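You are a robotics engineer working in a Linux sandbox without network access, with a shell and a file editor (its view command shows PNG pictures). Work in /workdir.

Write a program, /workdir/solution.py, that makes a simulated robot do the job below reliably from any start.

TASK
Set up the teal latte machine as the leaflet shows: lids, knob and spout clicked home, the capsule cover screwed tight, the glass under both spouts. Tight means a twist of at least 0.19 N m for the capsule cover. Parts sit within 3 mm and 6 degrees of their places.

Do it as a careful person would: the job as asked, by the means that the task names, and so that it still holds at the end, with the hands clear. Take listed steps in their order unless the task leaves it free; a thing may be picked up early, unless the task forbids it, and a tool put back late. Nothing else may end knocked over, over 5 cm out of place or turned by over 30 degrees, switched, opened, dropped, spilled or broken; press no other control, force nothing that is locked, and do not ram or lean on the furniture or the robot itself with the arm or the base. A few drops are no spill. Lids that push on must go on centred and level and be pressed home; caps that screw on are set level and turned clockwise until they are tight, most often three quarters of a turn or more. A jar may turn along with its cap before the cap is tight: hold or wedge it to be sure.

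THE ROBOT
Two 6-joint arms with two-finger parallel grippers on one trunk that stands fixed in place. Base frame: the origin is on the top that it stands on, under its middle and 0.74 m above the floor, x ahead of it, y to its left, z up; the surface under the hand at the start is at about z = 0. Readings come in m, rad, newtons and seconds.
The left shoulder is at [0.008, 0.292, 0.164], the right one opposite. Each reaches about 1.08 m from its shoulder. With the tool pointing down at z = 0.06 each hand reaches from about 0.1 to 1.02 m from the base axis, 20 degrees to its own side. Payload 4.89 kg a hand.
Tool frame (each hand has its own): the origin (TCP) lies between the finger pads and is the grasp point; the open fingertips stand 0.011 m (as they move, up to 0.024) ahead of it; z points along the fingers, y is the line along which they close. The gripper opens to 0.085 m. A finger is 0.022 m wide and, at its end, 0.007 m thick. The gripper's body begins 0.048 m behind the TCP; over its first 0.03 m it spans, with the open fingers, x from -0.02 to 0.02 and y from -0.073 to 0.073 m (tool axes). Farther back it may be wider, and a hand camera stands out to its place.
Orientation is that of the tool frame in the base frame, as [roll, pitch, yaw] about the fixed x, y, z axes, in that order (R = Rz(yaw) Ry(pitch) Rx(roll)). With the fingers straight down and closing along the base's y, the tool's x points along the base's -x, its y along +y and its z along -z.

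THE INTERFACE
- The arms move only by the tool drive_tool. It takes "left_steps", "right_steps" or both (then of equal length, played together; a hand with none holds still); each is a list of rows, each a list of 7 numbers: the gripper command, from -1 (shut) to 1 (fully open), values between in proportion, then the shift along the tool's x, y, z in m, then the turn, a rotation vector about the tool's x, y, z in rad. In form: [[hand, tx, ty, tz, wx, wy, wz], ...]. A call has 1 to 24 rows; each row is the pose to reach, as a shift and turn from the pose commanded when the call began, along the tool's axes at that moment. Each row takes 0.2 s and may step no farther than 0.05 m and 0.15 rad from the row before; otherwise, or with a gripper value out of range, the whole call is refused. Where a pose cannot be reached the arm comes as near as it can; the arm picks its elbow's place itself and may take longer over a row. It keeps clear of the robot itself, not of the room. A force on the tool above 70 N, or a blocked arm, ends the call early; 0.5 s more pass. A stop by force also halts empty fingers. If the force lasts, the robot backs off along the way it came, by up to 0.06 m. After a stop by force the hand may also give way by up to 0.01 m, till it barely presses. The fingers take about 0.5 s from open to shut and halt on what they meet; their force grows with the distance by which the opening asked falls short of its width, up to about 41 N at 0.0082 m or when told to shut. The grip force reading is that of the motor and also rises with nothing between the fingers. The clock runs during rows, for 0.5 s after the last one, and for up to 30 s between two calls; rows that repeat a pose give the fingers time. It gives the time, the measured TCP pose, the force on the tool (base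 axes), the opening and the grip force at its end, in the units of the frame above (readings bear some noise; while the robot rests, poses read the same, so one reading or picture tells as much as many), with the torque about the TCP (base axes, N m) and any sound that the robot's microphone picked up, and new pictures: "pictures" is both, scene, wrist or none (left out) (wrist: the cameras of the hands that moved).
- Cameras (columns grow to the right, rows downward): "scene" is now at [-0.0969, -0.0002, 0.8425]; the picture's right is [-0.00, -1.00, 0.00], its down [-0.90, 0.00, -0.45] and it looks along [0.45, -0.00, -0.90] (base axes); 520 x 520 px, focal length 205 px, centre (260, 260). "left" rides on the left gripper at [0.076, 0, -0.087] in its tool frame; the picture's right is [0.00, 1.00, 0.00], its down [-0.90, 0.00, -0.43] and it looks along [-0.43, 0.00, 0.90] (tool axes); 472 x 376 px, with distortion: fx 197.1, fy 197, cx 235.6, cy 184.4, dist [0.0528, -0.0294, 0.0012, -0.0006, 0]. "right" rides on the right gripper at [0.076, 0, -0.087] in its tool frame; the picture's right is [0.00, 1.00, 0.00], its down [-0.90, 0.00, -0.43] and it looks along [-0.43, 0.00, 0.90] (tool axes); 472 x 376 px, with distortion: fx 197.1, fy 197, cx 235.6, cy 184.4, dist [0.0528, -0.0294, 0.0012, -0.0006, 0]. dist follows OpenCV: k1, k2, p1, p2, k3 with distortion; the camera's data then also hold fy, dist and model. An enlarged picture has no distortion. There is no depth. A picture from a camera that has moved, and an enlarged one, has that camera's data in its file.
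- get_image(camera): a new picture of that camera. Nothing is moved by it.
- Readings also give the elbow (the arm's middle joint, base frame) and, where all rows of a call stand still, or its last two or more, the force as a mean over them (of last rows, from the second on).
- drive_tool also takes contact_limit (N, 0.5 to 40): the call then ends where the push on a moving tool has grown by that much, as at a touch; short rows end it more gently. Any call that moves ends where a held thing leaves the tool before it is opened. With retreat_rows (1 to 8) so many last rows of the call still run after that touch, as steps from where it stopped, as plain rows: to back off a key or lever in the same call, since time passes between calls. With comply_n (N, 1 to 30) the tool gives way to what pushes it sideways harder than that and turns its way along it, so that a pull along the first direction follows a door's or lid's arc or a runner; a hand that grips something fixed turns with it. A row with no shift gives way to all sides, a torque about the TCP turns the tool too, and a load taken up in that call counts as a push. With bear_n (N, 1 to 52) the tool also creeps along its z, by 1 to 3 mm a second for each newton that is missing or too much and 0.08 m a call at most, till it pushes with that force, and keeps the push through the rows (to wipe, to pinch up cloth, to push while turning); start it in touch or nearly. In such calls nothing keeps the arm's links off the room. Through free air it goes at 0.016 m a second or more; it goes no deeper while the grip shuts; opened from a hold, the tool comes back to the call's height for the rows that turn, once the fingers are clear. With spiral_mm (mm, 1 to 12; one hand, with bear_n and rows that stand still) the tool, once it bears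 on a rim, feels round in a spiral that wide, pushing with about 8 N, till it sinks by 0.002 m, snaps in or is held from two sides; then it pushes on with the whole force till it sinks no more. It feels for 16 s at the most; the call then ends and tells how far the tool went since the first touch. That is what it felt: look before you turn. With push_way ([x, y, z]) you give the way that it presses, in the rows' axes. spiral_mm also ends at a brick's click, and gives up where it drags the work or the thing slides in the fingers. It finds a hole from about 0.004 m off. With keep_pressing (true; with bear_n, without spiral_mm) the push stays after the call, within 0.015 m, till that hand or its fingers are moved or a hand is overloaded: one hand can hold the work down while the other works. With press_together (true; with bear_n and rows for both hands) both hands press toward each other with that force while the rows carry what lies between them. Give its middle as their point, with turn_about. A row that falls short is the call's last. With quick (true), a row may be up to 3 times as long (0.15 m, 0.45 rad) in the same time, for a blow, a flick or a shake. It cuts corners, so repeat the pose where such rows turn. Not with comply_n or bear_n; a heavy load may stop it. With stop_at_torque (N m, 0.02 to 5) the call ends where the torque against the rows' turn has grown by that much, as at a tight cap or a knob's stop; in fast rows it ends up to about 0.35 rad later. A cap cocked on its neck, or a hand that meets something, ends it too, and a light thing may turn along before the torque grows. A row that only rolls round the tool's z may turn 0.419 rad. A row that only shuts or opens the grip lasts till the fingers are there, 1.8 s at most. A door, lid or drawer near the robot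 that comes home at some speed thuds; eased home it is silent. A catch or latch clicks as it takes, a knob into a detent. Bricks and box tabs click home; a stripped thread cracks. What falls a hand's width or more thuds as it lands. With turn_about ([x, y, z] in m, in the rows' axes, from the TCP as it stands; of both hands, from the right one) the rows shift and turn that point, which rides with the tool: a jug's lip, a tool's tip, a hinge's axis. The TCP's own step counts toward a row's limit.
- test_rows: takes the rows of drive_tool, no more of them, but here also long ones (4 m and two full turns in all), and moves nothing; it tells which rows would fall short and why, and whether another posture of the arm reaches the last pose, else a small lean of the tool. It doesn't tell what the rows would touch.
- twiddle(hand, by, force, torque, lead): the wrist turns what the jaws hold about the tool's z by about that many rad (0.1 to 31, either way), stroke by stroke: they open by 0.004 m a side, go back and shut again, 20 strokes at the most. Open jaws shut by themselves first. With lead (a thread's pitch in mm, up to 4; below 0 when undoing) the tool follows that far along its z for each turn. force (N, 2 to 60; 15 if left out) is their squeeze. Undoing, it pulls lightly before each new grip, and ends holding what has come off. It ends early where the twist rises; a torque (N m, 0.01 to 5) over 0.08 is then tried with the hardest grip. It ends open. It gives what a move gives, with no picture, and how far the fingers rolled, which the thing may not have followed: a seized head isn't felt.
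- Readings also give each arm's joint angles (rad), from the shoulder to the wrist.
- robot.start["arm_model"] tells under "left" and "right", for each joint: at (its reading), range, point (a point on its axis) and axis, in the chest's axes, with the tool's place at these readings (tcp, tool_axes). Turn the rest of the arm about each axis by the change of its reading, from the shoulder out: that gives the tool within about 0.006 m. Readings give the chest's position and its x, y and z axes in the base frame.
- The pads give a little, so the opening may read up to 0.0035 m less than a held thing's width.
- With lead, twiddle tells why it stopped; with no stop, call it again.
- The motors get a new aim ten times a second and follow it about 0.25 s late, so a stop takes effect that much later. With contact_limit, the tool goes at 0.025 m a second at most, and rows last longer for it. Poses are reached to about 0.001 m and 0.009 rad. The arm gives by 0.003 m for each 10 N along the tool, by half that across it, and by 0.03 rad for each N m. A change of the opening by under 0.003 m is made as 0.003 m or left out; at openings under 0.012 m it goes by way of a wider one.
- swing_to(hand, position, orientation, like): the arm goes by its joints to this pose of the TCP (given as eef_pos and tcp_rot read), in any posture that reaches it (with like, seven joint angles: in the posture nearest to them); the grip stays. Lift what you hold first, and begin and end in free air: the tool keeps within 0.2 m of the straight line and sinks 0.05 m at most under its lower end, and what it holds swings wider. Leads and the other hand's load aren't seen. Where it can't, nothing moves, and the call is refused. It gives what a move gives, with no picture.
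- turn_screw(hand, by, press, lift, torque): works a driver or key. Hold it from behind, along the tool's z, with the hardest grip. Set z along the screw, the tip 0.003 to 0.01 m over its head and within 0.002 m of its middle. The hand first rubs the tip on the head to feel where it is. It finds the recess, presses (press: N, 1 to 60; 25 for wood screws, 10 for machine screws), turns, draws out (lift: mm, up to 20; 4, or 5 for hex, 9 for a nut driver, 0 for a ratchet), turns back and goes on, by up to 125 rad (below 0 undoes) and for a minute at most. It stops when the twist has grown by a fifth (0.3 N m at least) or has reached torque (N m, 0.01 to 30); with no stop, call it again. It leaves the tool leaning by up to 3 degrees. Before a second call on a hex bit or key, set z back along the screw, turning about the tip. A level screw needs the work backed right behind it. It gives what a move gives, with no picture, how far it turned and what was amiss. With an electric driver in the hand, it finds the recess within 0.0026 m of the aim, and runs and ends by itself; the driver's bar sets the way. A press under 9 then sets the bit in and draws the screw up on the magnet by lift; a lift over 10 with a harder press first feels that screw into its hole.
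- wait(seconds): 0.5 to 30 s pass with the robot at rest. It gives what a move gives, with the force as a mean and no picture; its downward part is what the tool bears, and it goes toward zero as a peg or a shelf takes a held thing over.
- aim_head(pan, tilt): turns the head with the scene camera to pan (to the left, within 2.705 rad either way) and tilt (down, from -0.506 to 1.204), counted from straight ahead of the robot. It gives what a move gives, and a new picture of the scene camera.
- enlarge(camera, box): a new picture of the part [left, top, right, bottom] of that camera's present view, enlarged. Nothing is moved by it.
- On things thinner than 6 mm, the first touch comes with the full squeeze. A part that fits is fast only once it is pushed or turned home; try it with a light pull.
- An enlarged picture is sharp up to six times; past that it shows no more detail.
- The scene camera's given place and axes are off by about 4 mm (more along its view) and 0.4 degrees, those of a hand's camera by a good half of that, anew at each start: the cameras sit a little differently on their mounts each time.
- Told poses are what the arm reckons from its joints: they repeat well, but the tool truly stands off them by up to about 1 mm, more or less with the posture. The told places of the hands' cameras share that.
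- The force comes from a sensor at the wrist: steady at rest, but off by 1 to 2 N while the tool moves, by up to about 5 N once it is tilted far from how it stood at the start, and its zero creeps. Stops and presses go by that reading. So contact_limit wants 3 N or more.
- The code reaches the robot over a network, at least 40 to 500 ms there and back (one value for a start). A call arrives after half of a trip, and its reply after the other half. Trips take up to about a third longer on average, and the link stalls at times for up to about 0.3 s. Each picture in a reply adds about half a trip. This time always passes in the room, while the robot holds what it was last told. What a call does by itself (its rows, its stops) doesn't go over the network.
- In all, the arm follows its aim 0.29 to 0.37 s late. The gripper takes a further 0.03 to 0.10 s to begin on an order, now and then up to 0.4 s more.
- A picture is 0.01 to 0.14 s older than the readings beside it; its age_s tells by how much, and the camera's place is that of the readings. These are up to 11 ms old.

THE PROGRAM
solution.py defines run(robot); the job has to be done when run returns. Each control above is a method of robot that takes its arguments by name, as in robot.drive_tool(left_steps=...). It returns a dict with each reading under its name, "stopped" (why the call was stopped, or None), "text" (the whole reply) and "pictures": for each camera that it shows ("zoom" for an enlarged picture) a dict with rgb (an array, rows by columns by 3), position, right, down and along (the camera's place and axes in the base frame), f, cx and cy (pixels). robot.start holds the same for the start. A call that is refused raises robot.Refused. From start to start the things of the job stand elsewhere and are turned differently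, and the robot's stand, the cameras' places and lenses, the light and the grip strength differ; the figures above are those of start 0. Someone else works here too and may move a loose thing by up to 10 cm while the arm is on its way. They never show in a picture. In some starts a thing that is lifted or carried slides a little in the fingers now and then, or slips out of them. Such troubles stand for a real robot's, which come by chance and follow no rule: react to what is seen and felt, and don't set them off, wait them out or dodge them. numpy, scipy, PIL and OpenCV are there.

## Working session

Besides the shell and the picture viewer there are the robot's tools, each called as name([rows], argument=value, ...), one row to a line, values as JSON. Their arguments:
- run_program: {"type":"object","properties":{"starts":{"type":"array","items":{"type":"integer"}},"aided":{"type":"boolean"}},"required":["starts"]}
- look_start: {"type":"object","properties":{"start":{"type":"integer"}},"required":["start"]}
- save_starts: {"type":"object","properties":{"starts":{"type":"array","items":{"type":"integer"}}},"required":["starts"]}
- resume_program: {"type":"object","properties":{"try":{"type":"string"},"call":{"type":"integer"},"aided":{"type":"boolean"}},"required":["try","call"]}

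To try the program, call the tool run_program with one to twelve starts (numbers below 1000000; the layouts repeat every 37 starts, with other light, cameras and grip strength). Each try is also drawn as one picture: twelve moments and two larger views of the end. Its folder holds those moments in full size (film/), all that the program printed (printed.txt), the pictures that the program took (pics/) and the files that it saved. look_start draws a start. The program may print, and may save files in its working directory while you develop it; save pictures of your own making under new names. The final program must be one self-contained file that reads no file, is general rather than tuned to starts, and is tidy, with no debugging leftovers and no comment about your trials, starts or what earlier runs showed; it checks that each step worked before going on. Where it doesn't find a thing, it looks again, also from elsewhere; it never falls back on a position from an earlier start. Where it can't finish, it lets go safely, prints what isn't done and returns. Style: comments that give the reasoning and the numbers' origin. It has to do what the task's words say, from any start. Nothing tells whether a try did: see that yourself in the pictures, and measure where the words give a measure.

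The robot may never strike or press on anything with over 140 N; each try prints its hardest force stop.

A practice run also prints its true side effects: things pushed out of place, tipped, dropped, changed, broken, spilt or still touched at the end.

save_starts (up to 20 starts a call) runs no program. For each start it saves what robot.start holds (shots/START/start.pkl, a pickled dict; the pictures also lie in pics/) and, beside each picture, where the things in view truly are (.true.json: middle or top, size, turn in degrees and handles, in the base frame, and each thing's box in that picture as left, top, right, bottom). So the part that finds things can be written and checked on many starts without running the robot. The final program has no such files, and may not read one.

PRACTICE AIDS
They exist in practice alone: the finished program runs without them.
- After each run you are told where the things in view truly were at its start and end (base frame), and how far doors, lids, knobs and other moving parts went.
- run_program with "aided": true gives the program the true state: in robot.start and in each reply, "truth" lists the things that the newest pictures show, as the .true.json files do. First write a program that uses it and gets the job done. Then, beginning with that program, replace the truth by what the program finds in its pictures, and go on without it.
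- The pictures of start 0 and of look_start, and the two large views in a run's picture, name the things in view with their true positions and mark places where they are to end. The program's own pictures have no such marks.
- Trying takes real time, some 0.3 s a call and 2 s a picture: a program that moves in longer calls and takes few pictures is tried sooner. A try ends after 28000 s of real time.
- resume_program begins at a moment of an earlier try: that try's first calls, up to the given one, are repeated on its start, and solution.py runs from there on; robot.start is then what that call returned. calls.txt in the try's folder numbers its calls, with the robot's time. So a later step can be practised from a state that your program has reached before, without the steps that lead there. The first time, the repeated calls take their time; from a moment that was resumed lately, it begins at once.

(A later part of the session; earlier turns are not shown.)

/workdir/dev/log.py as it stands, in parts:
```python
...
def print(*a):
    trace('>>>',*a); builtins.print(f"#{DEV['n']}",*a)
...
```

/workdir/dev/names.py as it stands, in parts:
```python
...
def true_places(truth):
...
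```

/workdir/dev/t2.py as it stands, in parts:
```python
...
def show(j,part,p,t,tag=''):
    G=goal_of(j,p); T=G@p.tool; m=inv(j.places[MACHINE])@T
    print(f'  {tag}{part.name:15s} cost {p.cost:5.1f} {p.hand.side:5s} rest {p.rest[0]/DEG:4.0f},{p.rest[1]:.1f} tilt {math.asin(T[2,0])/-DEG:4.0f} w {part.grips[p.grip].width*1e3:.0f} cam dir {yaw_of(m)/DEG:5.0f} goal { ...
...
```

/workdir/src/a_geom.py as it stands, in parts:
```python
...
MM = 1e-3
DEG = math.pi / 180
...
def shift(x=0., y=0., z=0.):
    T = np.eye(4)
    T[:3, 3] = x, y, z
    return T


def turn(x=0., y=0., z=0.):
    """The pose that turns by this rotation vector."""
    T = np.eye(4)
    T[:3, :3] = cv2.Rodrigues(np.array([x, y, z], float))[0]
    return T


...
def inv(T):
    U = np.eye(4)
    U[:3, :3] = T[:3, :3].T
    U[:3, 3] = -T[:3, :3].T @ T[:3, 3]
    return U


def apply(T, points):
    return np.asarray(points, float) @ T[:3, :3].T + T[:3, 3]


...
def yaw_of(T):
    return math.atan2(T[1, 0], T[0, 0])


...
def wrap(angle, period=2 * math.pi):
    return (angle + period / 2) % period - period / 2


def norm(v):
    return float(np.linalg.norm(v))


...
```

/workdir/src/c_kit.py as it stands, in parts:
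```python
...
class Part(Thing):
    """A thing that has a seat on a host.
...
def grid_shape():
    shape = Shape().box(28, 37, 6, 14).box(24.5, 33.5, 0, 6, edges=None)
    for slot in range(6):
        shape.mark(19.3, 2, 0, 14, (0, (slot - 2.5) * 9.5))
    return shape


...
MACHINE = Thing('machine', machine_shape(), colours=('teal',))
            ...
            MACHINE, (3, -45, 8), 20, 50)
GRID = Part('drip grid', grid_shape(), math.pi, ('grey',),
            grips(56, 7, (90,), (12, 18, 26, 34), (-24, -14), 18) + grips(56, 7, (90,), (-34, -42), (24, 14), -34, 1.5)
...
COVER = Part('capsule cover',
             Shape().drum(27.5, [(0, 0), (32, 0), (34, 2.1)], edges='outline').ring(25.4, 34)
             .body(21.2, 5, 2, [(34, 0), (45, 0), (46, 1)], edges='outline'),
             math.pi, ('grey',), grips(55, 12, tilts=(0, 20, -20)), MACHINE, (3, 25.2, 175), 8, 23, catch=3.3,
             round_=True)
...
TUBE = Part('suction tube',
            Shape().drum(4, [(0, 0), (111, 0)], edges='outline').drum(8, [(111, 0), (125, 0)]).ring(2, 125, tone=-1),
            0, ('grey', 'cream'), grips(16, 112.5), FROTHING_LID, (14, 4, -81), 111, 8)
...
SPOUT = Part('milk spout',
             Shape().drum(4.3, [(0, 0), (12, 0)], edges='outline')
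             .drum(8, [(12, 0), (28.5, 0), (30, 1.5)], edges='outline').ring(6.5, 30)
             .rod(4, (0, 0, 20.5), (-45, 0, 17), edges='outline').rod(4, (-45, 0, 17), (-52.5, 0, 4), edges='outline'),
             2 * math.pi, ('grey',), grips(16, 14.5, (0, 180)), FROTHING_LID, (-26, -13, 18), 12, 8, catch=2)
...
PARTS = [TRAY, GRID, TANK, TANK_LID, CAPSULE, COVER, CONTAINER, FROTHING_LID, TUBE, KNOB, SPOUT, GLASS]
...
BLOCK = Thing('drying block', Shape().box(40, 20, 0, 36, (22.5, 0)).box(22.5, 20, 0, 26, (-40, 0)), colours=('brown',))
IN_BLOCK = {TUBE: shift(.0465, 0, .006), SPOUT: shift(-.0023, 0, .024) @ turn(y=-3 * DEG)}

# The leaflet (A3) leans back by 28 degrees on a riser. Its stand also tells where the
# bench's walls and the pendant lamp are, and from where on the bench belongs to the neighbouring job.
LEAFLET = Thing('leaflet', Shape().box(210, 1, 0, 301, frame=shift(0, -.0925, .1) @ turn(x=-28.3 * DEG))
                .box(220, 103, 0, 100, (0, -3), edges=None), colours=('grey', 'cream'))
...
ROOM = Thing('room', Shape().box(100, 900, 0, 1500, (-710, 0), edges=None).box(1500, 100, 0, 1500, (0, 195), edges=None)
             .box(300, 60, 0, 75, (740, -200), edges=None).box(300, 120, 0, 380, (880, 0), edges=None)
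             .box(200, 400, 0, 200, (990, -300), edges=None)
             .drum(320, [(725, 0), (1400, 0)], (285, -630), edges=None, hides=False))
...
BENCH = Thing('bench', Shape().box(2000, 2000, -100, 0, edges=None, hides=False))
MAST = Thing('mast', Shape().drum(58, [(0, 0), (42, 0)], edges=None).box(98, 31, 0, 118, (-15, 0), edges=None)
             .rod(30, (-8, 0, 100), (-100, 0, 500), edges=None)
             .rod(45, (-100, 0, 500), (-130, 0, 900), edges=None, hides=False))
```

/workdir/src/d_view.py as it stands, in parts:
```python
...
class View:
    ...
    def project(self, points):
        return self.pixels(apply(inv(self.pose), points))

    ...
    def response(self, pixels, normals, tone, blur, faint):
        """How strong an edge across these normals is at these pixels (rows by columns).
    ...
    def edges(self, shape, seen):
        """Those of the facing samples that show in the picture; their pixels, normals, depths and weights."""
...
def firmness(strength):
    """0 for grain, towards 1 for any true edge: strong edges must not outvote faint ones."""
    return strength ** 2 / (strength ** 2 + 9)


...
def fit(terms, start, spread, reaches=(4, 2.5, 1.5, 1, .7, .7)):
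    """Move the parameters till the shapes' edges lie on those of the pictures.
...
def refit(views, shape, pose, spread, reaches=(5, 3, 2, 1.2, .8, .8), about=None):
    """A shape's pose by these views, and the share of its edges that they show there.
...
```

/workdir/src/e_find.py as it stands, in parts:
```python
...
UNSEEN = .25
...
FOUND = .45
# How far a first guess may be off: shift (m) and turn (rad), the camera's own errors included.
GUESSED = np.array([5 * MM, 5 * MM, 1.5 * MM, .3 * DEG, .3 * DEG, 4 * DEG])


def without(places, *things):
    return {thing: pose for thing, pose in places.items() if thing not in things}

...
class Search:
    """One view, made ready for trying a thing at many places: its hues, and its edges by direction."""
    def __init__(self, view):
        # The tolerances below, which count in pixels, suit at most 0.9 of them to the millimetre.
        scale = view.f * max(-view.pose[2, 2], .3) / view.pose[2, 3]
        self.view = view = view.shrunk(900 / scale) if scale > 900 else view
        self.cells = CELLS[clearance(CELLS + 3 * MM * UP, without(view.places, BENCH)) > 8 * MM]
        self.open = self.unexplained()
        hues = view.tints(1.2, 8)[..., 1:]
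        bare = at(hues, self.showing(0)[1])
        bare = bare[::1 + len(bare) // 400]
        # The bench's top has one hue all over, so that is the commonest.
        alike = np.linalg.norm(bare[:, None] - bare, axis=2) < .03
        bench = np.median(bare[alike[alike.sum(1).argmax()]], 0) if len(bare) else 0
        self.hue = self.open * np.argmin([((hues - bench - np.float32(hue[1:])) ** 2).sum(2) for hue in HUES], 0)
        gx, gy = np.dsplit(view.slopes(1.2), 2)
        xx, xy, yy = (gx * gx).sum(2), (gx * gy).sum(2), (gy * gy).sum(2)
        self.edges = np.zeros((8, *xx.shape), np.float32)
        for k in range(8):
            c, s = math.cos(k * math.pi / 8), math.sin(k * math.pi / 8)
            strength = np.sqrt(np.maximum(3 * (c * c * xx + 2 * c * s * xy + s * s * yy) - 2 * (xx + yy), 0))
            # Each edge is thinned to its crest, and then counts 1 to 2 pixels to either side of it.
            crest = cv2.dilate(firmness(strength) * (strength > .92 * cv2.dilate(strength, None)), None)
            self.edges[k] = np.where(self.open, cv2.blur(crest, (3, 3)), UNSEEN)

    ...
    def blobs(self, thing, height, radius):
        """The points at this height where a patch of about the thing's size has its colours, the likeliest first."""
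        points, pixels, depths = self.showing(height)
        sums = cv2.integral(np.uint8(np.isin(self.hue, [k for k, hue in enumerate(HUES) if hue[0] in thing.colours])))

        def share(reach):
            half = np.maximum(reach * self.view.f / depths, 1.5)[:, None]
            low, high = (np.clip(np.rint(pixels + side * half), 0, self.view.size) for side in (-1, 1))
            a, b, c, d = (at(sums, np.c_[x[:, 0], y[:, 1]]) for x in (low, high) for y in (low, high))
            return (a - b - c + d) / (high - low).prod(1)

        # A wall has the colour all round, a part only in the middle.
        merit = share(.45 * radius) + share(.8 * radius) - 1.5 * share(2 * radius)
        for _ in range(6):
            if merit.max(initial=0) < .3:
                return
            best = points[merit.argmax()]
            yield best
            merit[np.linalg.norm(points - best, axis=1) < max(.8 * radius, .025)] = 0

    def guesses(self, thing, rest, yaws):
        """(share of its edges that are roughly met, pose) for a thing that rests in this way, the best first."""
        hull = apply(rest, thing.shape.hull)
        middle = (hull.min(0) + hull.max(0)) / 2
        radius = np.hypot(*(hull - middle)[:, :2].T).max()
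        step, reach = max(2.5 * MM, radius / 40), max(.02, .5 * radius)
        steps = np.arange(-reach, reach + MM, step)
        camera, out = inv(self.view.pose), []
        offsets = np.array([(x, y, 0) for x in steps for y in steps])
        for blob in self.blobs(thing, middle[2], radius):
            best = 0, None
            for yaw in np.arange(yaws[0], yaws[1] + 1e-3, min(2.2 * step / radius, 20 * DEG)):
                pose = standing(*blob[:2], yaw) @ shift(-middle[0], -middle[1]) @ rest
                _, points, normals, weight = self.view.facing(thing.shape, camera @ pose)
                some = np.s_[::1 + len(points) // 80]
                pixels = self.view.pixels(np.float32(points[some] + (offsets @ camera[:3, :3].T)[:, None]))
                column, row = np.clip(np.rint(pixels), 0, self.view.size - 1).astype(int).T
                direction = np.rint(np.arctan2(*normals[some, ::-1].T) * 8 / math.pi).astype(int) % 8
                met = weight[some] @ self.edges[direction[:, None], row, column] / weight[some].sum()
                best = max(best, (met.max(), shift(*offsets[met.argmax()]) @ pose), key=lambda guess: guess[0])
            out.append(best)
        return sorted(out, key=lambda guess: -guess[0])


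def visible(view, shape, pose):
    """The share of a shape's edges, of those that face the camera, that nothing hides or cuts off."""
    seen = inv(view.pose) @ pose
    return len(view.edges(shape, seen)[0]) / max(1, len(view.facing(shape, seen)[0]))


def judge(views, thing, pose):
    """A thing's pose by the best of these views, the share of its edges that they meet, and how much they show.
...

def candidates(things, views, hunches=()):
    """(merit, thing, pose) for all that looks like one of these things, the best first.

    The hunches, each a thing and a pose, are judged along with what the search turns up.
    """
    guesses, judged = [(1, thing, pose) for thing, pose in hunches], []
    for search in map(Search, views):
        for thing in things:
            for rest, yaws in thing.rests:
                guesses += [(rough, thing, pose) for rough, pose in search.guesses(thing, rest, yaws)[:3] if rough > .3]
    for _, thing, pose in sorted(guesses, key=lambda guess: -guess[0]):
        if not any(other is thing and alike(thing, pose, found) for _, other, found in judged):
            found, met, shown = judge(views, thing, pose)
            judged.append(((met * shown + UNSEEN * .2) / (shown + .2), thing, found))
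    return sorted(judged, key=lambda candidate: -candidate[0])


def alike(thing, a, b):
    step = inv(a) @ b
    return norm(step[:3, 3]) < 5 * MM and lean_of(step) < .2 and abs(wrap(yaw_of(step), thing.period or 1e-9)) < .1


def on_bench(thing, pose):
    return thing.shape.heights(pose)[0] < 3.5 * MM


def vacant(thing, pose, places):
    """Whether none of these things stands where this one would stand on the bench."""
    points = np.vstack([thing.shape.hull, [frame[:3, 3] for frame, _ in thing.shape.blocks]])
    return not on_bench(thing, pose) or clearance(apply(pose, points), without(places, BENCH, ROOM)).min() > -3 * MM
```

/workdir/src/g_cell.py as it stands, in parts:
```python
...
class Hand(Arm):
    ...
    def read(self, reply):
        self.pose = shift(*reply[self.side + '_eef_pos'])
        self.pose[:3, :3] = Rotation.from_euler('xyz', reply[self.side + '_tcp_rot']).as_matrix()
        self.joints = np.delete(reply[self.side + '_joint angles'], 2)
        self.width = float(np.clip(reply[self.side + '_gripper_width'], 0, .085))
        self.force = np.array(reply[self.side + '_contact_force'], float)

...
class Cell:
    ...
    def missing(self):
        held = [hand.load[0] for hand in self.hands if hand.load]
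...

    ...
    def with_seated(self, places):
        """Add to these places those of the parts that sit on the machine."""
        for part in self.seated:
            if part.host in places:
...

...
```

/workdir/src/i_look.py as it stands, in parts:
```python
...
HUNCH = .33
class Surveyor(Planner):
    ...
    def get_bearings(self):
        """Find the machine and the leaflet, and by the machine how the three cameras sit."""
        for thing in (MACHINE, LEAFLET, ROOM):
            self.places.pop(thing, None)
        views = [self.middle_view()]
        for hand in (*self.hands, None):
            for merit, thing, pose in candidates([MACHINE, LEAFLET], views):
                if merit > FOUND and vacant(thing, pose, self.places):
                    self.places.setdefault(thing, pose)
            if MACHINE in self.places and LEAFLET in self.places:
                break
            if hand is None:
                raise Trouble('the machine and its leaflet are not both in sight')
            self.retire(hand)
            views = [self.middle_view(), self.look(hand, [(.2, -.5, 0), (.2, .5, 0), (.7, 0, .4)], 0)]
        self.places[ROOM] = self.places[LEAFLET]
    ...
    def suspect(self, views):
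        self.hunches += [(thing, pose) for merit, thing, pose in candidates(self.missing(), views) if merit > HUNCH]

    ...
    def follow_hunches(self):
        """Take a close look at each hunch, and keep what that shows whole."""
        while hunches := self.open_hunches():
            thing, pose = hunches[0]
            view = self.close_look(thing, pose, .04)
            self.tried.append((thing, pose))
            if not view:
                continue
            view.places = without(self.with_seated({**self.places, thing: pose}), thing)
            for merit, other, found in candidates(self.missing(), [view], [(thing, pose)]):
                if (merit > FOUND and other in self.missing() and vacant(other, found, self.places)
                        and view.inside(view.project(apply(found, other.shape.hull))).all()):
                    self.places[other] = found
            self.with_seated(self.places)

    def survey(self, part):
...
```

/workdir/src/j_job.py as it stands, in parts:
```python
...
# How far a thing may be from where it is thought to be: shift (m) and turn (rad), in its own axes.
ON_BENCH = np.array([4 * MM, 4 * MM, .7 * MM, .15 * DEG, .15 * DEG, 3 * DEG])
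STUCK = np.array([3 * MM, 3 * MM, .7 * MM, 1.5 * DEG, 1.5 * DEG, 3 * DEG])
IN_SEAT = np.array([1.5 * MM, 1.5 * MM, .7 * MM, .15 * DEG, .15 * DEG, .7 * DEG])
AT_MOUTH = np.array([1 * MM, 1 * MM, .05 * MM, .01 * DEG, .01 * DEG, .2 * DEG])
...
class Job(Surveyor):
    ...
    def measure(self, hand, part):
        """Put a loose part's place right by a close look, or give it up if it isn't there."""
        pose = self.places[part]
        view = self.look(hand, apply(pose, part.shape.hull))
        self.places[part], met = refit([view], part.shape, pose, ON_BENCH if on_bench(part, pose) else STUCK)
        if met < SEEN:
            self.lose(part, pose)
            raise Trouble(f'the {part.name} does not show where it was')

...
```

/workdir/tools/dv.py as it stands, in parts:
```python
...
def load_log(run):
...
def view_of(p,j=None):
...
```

View /tmp/m.png

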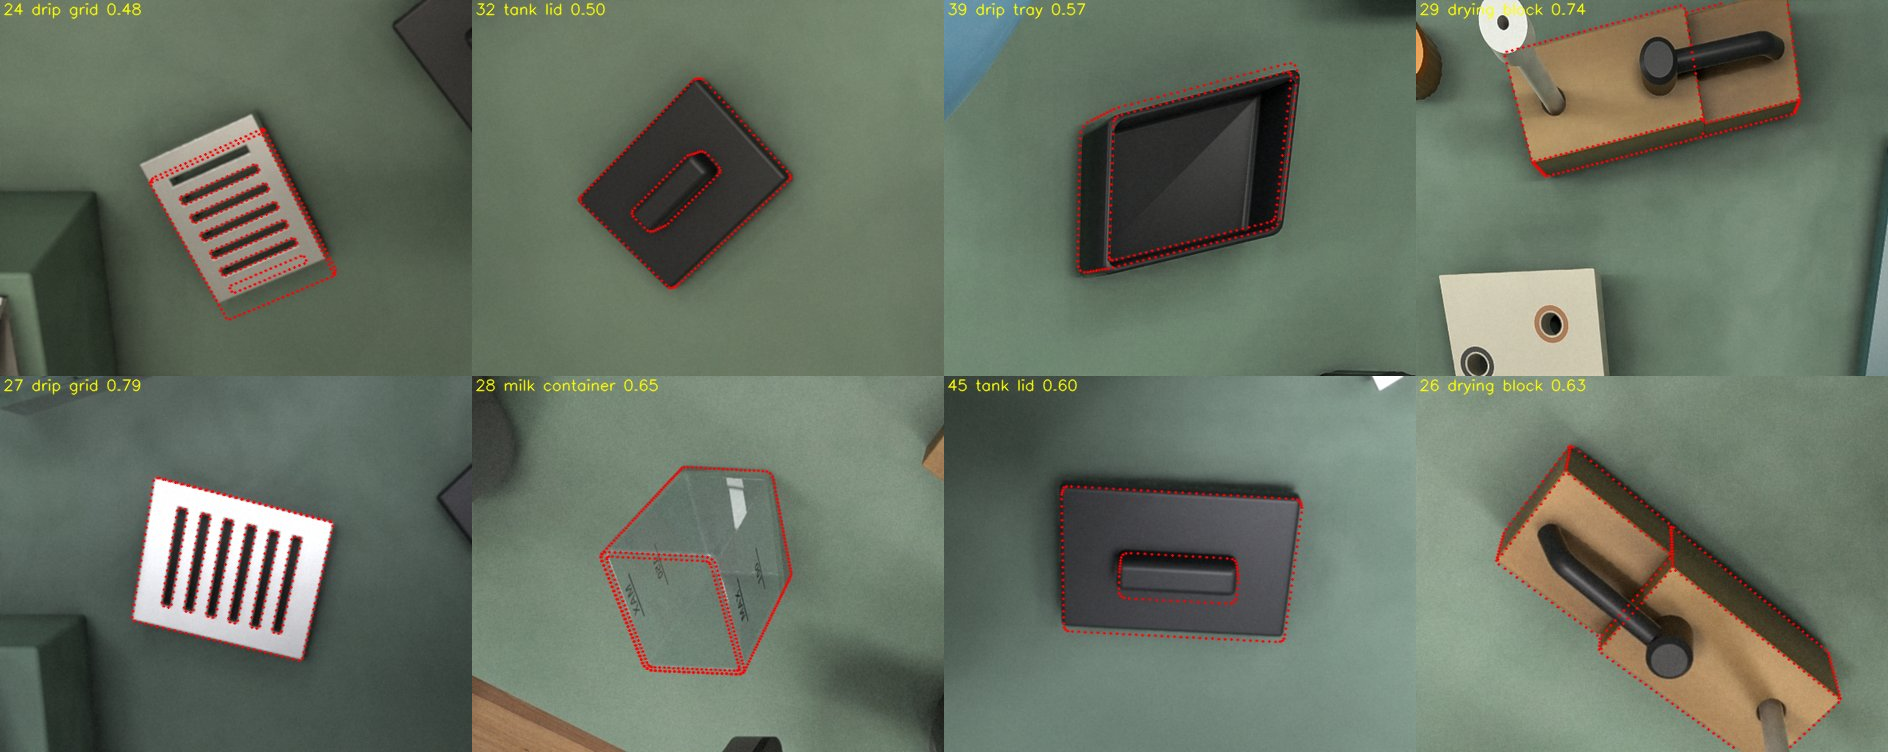

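```bash
cd /workdir && python3 - <<'EOF'
def sub(path, a, b, n=1):
    s=open(path).read(); assert s.count(a)>=1, (path,a); assert n==0 or s.count(a)==n,(path,a,s.count(a)); open(path,'w').write(s.replace(a,b))
F='src/e_find.py'
sub(F, '''GUESSED = np.array([5 * MM, 5 * MM, 1.5 * MM, .3 * DEG, .3 * DEG, 4 * DEG])
''', '''GUESSED = np.array([5 * MM, 5 * MM, 1.5 * MM, .3 * DEG, .3 * DEG, 4 * DEG])
# The same for a thing seen by a camera whose mount is known: on the bench, and stuck in a hole or a seat.
ON_BENCH = np.array([4 * MM, 4 * MM, .7 * MM, .15 * DEG, .15 * DEG, 3 * DEG])
STUCK = np.array([3 * MM, 3 * MM, .7 * MM, 1.5 * DEG, 1.5 * DEG, 3 * DEG])
''')
sub('src/j_job.py', '''ON_BENCH = np.array([4 * MM, 4 * MM, .7 * MM, .15 * DEG, .15 * DEG, 3 * DEG])
STUCK = np.array([3 * MM, 3 * MM, .7 * MM, 1.5 * DEG, 1.5 * DEG, 3 * DEG])
''','')
sub('src/j_job.py', "refit([view], part.shape, pose, ON_BENCH if on_bench(part, pose) else STUCK)", "locate(view, part, pose)")
sub(F, '''        scale = view.f * max(-view.pose[2, 2], .3) / view.pose[2, 3]
''', '''        sight = np.r_[(view.size / 2 - view.centre) / view.f, 1]
        scale = view.f * max(-sight @ view.pose[2, :3], .3) / view.pose[2, 3]
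''')
sub(F, '''    def guesses(self, thing, rest, yaws):
        """(share of its edges that are roughly met, pose) for a thing that rests in this way, the best first."""
''', '''    def guesses(self, thing, rest, yaws, spot=None):
        """(share of its edges that are roughly met, pose) for a thing that rests in this way, the best first.

        It is tried round this spot, or else wherever its colours show.
        """
''')
sub(F, "for blob in self.blobs(thing, middle[2], radius):", "for blob in self.blobs(thing, middle[2], radius) if spot is None else [spot]:")
s=open(F).read()
a=s.index('def candidates('); b=s.index('def alike(')
s=s[:a]+'''def merit(met, shown):
    """The share of a thing's edges that are met, drawn towards chance where little of it shows."""
    return (met * shown + UNSEEN * .2) / (shown + .2)


def candidates(things, views):
    """(merit, thing, pose) for all that looks like one of these things, the best first."""
    guesses, judged = [], []
    for search in map(Search, views):
        for thing in things:
            for rest, yaws in thing.rests:
                guesses += [(rough, thing, pose) for rough, pose in search.guesses(thing, rest, yaws)[:3] if rough > .3]
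    for _, thing, pose in sorted(guesses, key=lambda guess: -guess[0]):
        if not any(other is thing and alike(thing, pose, found) for _, other, found in judged):
            found, met, shown = judge(views, thing, pose)
            judged.append((merit(met, shown), thing, found))
    return sorted(judged, key=lambda candidate: -candidate[0])


def locate(view, thing, pose):
    """A thing's pose by a sharp view, from a guess up to 12 mm off, and the share of its edges met.

    A fit may settle on a neighbouring edge, such as the grid's next slot or a shadow's rim. So it is
    begun anew from the shifts over the bench that bring most edges together.
    """
    spread, level = ON_BENCH if on_bench(thing, pose) else STUCK, shift(*pose[:3, 3])
    fits = [refit([view], thing.shape, pose, spread, about=level)]
    pose, camera = fits[0][0], inv(view.pose)
    s, _, normals, _, weight = view.edges(thing.shape, camera @ pose)
    if len(s) < 8:
        return pose, 0.
    steps = np.arange(-16, 17) * .75 * MM
    offsets = np.array([(x, y, 0) for x in steps for y in steps])
    pixels = view.pixels(apply(camera @ pose, s[:, :3]) + (offsets @ camera[:3, :3].T)[:, None])
    met = firmness(view.response(pixels, normals, s[:, 13], 1.2, thing.shape.clear)) @ weight
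    for _ in range(3):
        best = shift(*offsets[met.argmax()])
        fits.append(refit([view], thing.shape, best @ pose, spread, (1.5, 1, .8, .8), best @ level))
        met[np.linalg.norm(offsets - best[:3, 3], axis=1) < 2 * MM] = 0
    return max(fits, key=lambda fit: fit[1])


def identify(view, things, hunch):
    """(merit, thing, pose) for the one of these things that best explains a sharp view of a hunch's place."""
    points = apply(hunch[1], hunch[0].shape.hull)
    search, spot = Search(view), (points.min(0) + points.max(0)) / 2
    guesses = sorted(((rough, thing, pose) for thing in things for rest, yaws in thing.rests
                      for rough, pose in search.guesses(thing, rest, yaws, spot)), key=lambda guess: -guess[0])
    rivals = []
    for thing, pose in [hunch] + [guess[1:] for guess in guesses[:5]]:
        pose, met = locate(view, thing, pose)
        if vacant(thing, pose, view.places):
            rivals.append((merit(met, visible(view, thing.shape, pose) ** 2), thing, pose))
    return max(rivals, key=lambda rival: rival[0], default=(0, *hunch))


'''+s[b:]
s=s.replace('''        merit = share(.45 * radius) + share(.8 * radius) - 1.5 * share(2 * radius)
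        for _ in range(6):
            if merit.max(initial=0) < .3:
                return
            best = points[merit.argmax()]
            yield best
            merit[np''','''        merits = share(.45 * radius) + share(.8 * radius) - 1.5 * share(2 * radius)
        for _ in range(6):
            if merits.max(initial=0) < .3:
                return
            best = points[merits.argmax()]
            yield best
            merits[np''')
open(F,'w').write(s)
L='src/i_look.py'
s=open(L).read()
a=s.index("            for merit, other, found in candidates(self.missing(), [view], [(thing, pose)]):"); b=s.index("            self.with_seated(self.places)\n")
s=s[:a]+'''            worth, thing, pose = identify(view, self.missing(), (thing, pose))
            if worth > FOUND:
                self.places[thing] = pose
'''+s[b:].replace("            self.with_seated(self.places)\n","                self.with_seated(self.places)\n",1)
s=s.replace('"""Take a close look at each hunch, and keep what that shows whole."""','"""Take a close look at each hunch, and keep what that shows."""')
s=s.replace("for merit, thing, pose in candidates(","for worth, thing, pose in candidates(").replace("if merit > FOUND","if worth > FOUND").replace("if merit > HUNCH","if worth > HUNCH")
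open(L,'w').write(s)
sub('src/c_kit.py', "IN_BLOCK = {TUBE: shift(.0465, 0, .006), SPOUT: shift(-.0023, 0, .024) @ turn(y=-3 * DEG)}\n", "IN_BLOCK = {TUBE: shift(.0465, 0, .006), SPOUT: shift(-.0023, 0, .024) @ turn(y=-3 * DEG)}\nTUBE.rests = SPOUT.rests = []\n")
sub('src/c_kit.py', "GRID = Part('drip grid', grid_shape(), math.pi, ('grey',),", "GRID = Part('drip grid', grid_shape(), math.pi, ('grey', 'cream'),")
EOF
grep -n "tone" src/d_view.py
cat > dev/t28.py <<'EOF'
# identify() on logged close looks, with every loose thing as a rival
exec(open('tools/dv.py').read())
import time
_loc=locate; ALL=[]
def locate(v,t,T):
    r=_loc(v,t,T); ALL.append((merit(r[1],visible(v,t.shape,r[0])**2),t,r[0])); return r
things=[q for q in PARTS if q not in IN_BLOCK]+[BLOCK]; rng=np.random.default_rng(0)
for run in sys.argv[1:]:
    L=load_log(run); TP=true_places(L[-1]['truth'].values())
    for p in L:
        if p['stage'] not in ('follow_hunches','go_and_see','review') or p['cam']=='scene' or p['n']<22 or p['n']>110: continue
        j,h,v=view_of(p); v.places={k:x for k,x in j.places.items() if k in (BENCH,MAST,MACHINE,LEAFLET,ROOM)}
        c=min(things,key=lambda t:norm(v.project(apply(TP[t],(0,0,t.height/2)))-v.size/2))
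        if norm(v.project(apply(TP[c],(0,0,c.height/2)))-v.size/2)>110 or visible(v,c.shape,TP[c])<.7: continue
        ALL.clear(); t0=time.time(); m,t,T=identify(v,things,(c,shift(*rng.normal(0,.007,2))@TP[c]@turn(z=rng.normal(0,.03))))
        def off(t,T): return max(norm((T-TP[t])[:2,3])*1e3, 0 if t is COVER else 40*abs(wrap(yaw_of(T)-yaw_of(TP[t]),t.period or 1e-9)))
        w=max([(round(float(m),2),o.name,round(off(o,X))) for m,o,X in ALL if off(o,X)>4.5],default='')
        print(run[-2:],p['n'],c.name,'%.2f'%m,'err %.1f'%off(t,T),'OK' if t is c and off(t,T)<3.5 else 'BAD '+t.name,'wrong',w,'%.1fs'%(time.time()-t0))
EOF
sed -i 's/view.response(pixels, normals, s\[:, 13\], 1.2/view.response(pixels, normals[None], s[:, 13], 1.2/' src/e_find.py
(python3 dev/t28.py 012_start37 > /tmp/a.txt 2>&1 & python3 dev/t28.py 012_start41 012_start45 > /tmp/b.txt 2>&1; wait); cat /tmp/a.txt /tmp/b.txt
```

```text
56:    def response(self, pixels, normals, tone, blur, faint):
68:        return np.where(tone * across.sum(-1) < 0, 0, strength)
37 24 drip grid 0.66 err 0.9 OK wrong (0.45, 'tank lid', 137) 1.2s
37 25 frothing lid 0.84 err 1.2 OK wrong (0.52, 'frothing lid', 125) 1.1s
37 27 capsule cover 0.59 err 1.3 OK wrong (0.28, 'froth knob', 460) 0.9s
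37 28 glass 0.73 err 2.2 OK wrong (0.23, 'froth knob', 554) 1.0s
37 29 drying block 0.73 err 1.2 OK wrong (0.37, 'drying block', 125) 1.0s
37 31 water tank 0.77 err 1.0 OK wrong (0.44, 'drip tray', 448) 1.2s
37 32 tank lid 0.63 err 1.8 OK wrong (0.4, 'frothing lid', 713) 1.1s
37 34 milk container 0.74 err 1.2 OK wrong (0.4, 'drip tray', 487) 1.2s
37 38 drying block 0.74 err 1.9 OK wrong (0.37, 'drying block', 124) 1.0s
37 39 drip tray 0.69 err 1.7 OK wrong (0.52, 'tank lid', 534) 1.1s
37 50 capsule 0.60 err 2.0 OK wrong (0.47, 'froth knob', 177) 0.9s
37 59 capsule 0.66 err 0.6 OK wrong (0.46, 'froth knob', 175) 1.2s
37 61 froth knob 0.72 err 1.0 OK wrong (0.42, 'capsule', 173) 1.0s
37 67 water tank 0.64 err 1.1 OK wrong (0.35, 'tank lid', 208) 1.2s
37 72 drying block 0.74 err 0.8 OK wrong (0.47, 'drying block', 124) 1.1s
37 79 drip tray 0.50 err 2.7 OK wrong (0.39, 'tank lid', 540) 1.1s
37 81 milk container 0.60 err 1.0 OK wrong (0.4, 'tank lid', 712) 1.2s
37 88 capsule cover 0.70 err 1.1 OK wrong (0.33, 'froth knob', 467) 1.1s
37 93 drip grid 0.73 err 0.2 OK wrong (0.45, 'tank lid', 136) 1.2s
37 99 drip grid 0.71 err 1.3 OK wrong (0.47, 'tank lid', 138) 1.2s
37 100 frothing lid 0.84 err 1.3 OK wrong (0.52, 'frothing lid', 126) 1.1s
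37 104 tank lid 0.79 err 1.4 OK wrong (0.45, 'drying block', 651) 1.0s
37 105 milk container 0.69 err 1.9 OK wrong (0.39, 'drip tray', 487) 1.1s
37 106 froth knob 0.77 err 0.4 OK wrong (0.41, 'capsule', 175) 0.8s
41 25 frothing lid 0.80 err 0.3 OK wrong (0.56, 'frothing lid', 126) 1.3s
41 28 drip grid 0.84 err 0.9 OK wrong (0.36, 'drip tray', 407) 1.2s
41 33 drying block 0.62 err 0.9 OK wrong (0.48, 'tank lid', 502) 1.0s
41 34 capsule 0.47 err 2.0 OK wrong (0.46, 'froth knob', 173) 0.9s
41 36 milk container 0.72 err 1.0 OK wrong (0.45, 'milk container', 6) 1.2s
41 39 capsule cover 0.74 err 1.0 OK wrong (0.31, 'froth knob', 72) 1.0s
41 44 water tank 0.73 err 2.3 OK wrong (0.37, 'drying block', 681) 1.4s
41 45 drying block 0.60 err 1.2 OK wrong (0.4, 'tank lid', 493) 1.0s
41 46 glass 0.74 err 0.6 OK wrong (0.22, 'capsule cover', 571) 1.1s
41 47 drip tray 0.67 err 0.8 OK wrong (0.44, 'tank lid', 318) 1.1s
41 48 drip tray 0.67 err 0.8 OK wrong (0.45, 'tank lid', 317) 1.0s
41 49 drip tray 0.67 err 0.8 OK wrong (0.42, 'tank lid', 319) 1.1s
41 59 drip tray 0.67 err 0.8 OK wrong (0.44, 'tank lid', 316) 1.0s
41 60 drip tray 0.68 err 0.8 OK wrong (0.44, 'tank lid', 316) 1.2s
41 65 tank lid 0.71 err 0.5 OK wrong (0.48, 'drip tray', 310) 1.2s
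41 66 tank lid 0.62 err 1.3 OK wrong (0.41, 'drip tray', 310) 1.2s
41 69 frothing lid 0.82 err 0.8 OK wrong (0.56, 'frothing lid', 126) 1.2s
41 71 milk container 0.71 err 1.1 OK wrong (0.42, 'tank lid', 638) 1.1s
41 74 water tank 0.70 err 2.4 OK wrong (0.38, 'milk container', 620) 1.4s
41 76 glass 0.74 err 0.4 OK wrong (0.21, 'froth knob', 600) 1.1s
45 24 frothing lid 0.74 err 0.3 OK wrong (0.44, 'frothing lid', 126) 1.1s
45 26 drying block 0.61 err 0.9 OK wrong (0.39, 'tank lid', 679) 1.0s
45 27 drip grid 0.78 err 0.3 OK wrong (0.39, 'drip tray', 210) 1.1s
45 28 milk container 0.62 err 3.2 OK wrong (0.27, 'tank lid', 651) 1.1s
45 32 capsule cover 0.70 err 0.8 OK wrong (0.31, 'capsule', 126) 0.9s
45 34 water tank 0.74 err 1.1 OK wrong (0.42, 'drip tray', 105) 1.1s
45 41 glass 0.73 err 0.8 OK wrong (0.24, 'capsule cover', 246) 1.0s
45 43 capsule 0.60 err 0.8 OK wrong (0.42, 'froth knob', 408) 1.0s
45 45 tank lid 0.56 err 1.1 OK wrong (0.36, 'drip tray', 276) 1.1s
45 48 drying block 0.70 err 0.3 OK wrong (0.43, 'drying block', 125) 1.1s
45 50 drying block 0.67 err 0.3 OK wrong (0.42, 'drying block', 125) 1.1s
45 51 froth knob 0.69 err 1.0 OK wrong (0.31, 'capsule', 409) 0.9s
45 54 frothing lid 0.84 err 0.2 OK wrong (0.52, 'frothing lid', 126) 1.2s
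45 57 water tank 0.62 err 0.9 OK wrong (0.4, 'drying block', 496) 1.3s
45 59 tank lid 0.71 err 1.2 OK wrong (0.41, 'drying block', 704) 1.1s
45 61 froth knob 0.68 err 0.6 OK wrong (0.34, 'capsule', 410) 0.9s
```

```bash
cd /workdir; ls; wc -l src/* dev/*.py tools/*; cat tools/build.py
```

```text
dev
pics
runs
shots
solution.py
src
start0
tools
    86 src/a_geom.py
   155 src/b_shape.py
   213 src/c_kit.py
   187 src/d_view.py
   218 src/e_find.py
   228 src/f_arm.py
   219 src/g_cell.py
   232 src/h_plan.py
   173 src/i_look.py
   295 src/j_job.py
    48 dev/aided.py
    24 dev/e1.py
    59 dev/e2.py
    36 dev/e3.py
    25 dev/e4.py
   118 dev/log.py
    63 dev/m1.py
    39 dev/m2.py
    28 dev/m3.py
    14 dev/m4.py
    23 dev/m5.py
    20 dev/m6.py
    14 dev/names.py
     8 dev/only_survey.py
    29 dev/t1.py
    23 dev/t10.py
    24 dev/t11.py
    20 dev/t12.py
    13 dev/t13.py
    13 dev/t14.py
    15 dev/t15.py
    14 dev/t16.py
    14 dev/t17.py
    13 dev/t18.py
    13 dev/t19.py
    29 dev/t2.py
    16 dev/t20.py
    32 dev/t21.py
    23 dev/t22.py
    31 dev/t23.py
    21 dev/t24.py
    11 dev/t25.py
    29 dev/t26.py
     9 dev/t27.py
    18 dev/t28.py
    10 dev/t3.py
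    13 dev/t4.py
    24 dev/t5.py
     6 dev/t6.py
     9 dev/t7.py
    21 dev/t8.py
    14 dev/t9.py
    60 dev/xlib.py
     5 tools/build.py
    30 tools/dims.py
    34 tools/dv.py
     7 tools/layouts.py
    16 tools/mont.py
    10 tools/showlog.py
    28 tools/tri.py
  3222 total
import sys,glob
parts=sorted(glob.glob('/workdir/src/*.py'))+['/workdir/dev/%s.py'%n for n in sys.argv[1:]]
open('/workdir/solution.py','w').write(''.join(open(p).read() for p in parts))
compile(open('/workdir/solution.py').read(),'solution.py','exec')
print('built',sum(1 for _ in open('/workdir/solution.py')),'lines')
```

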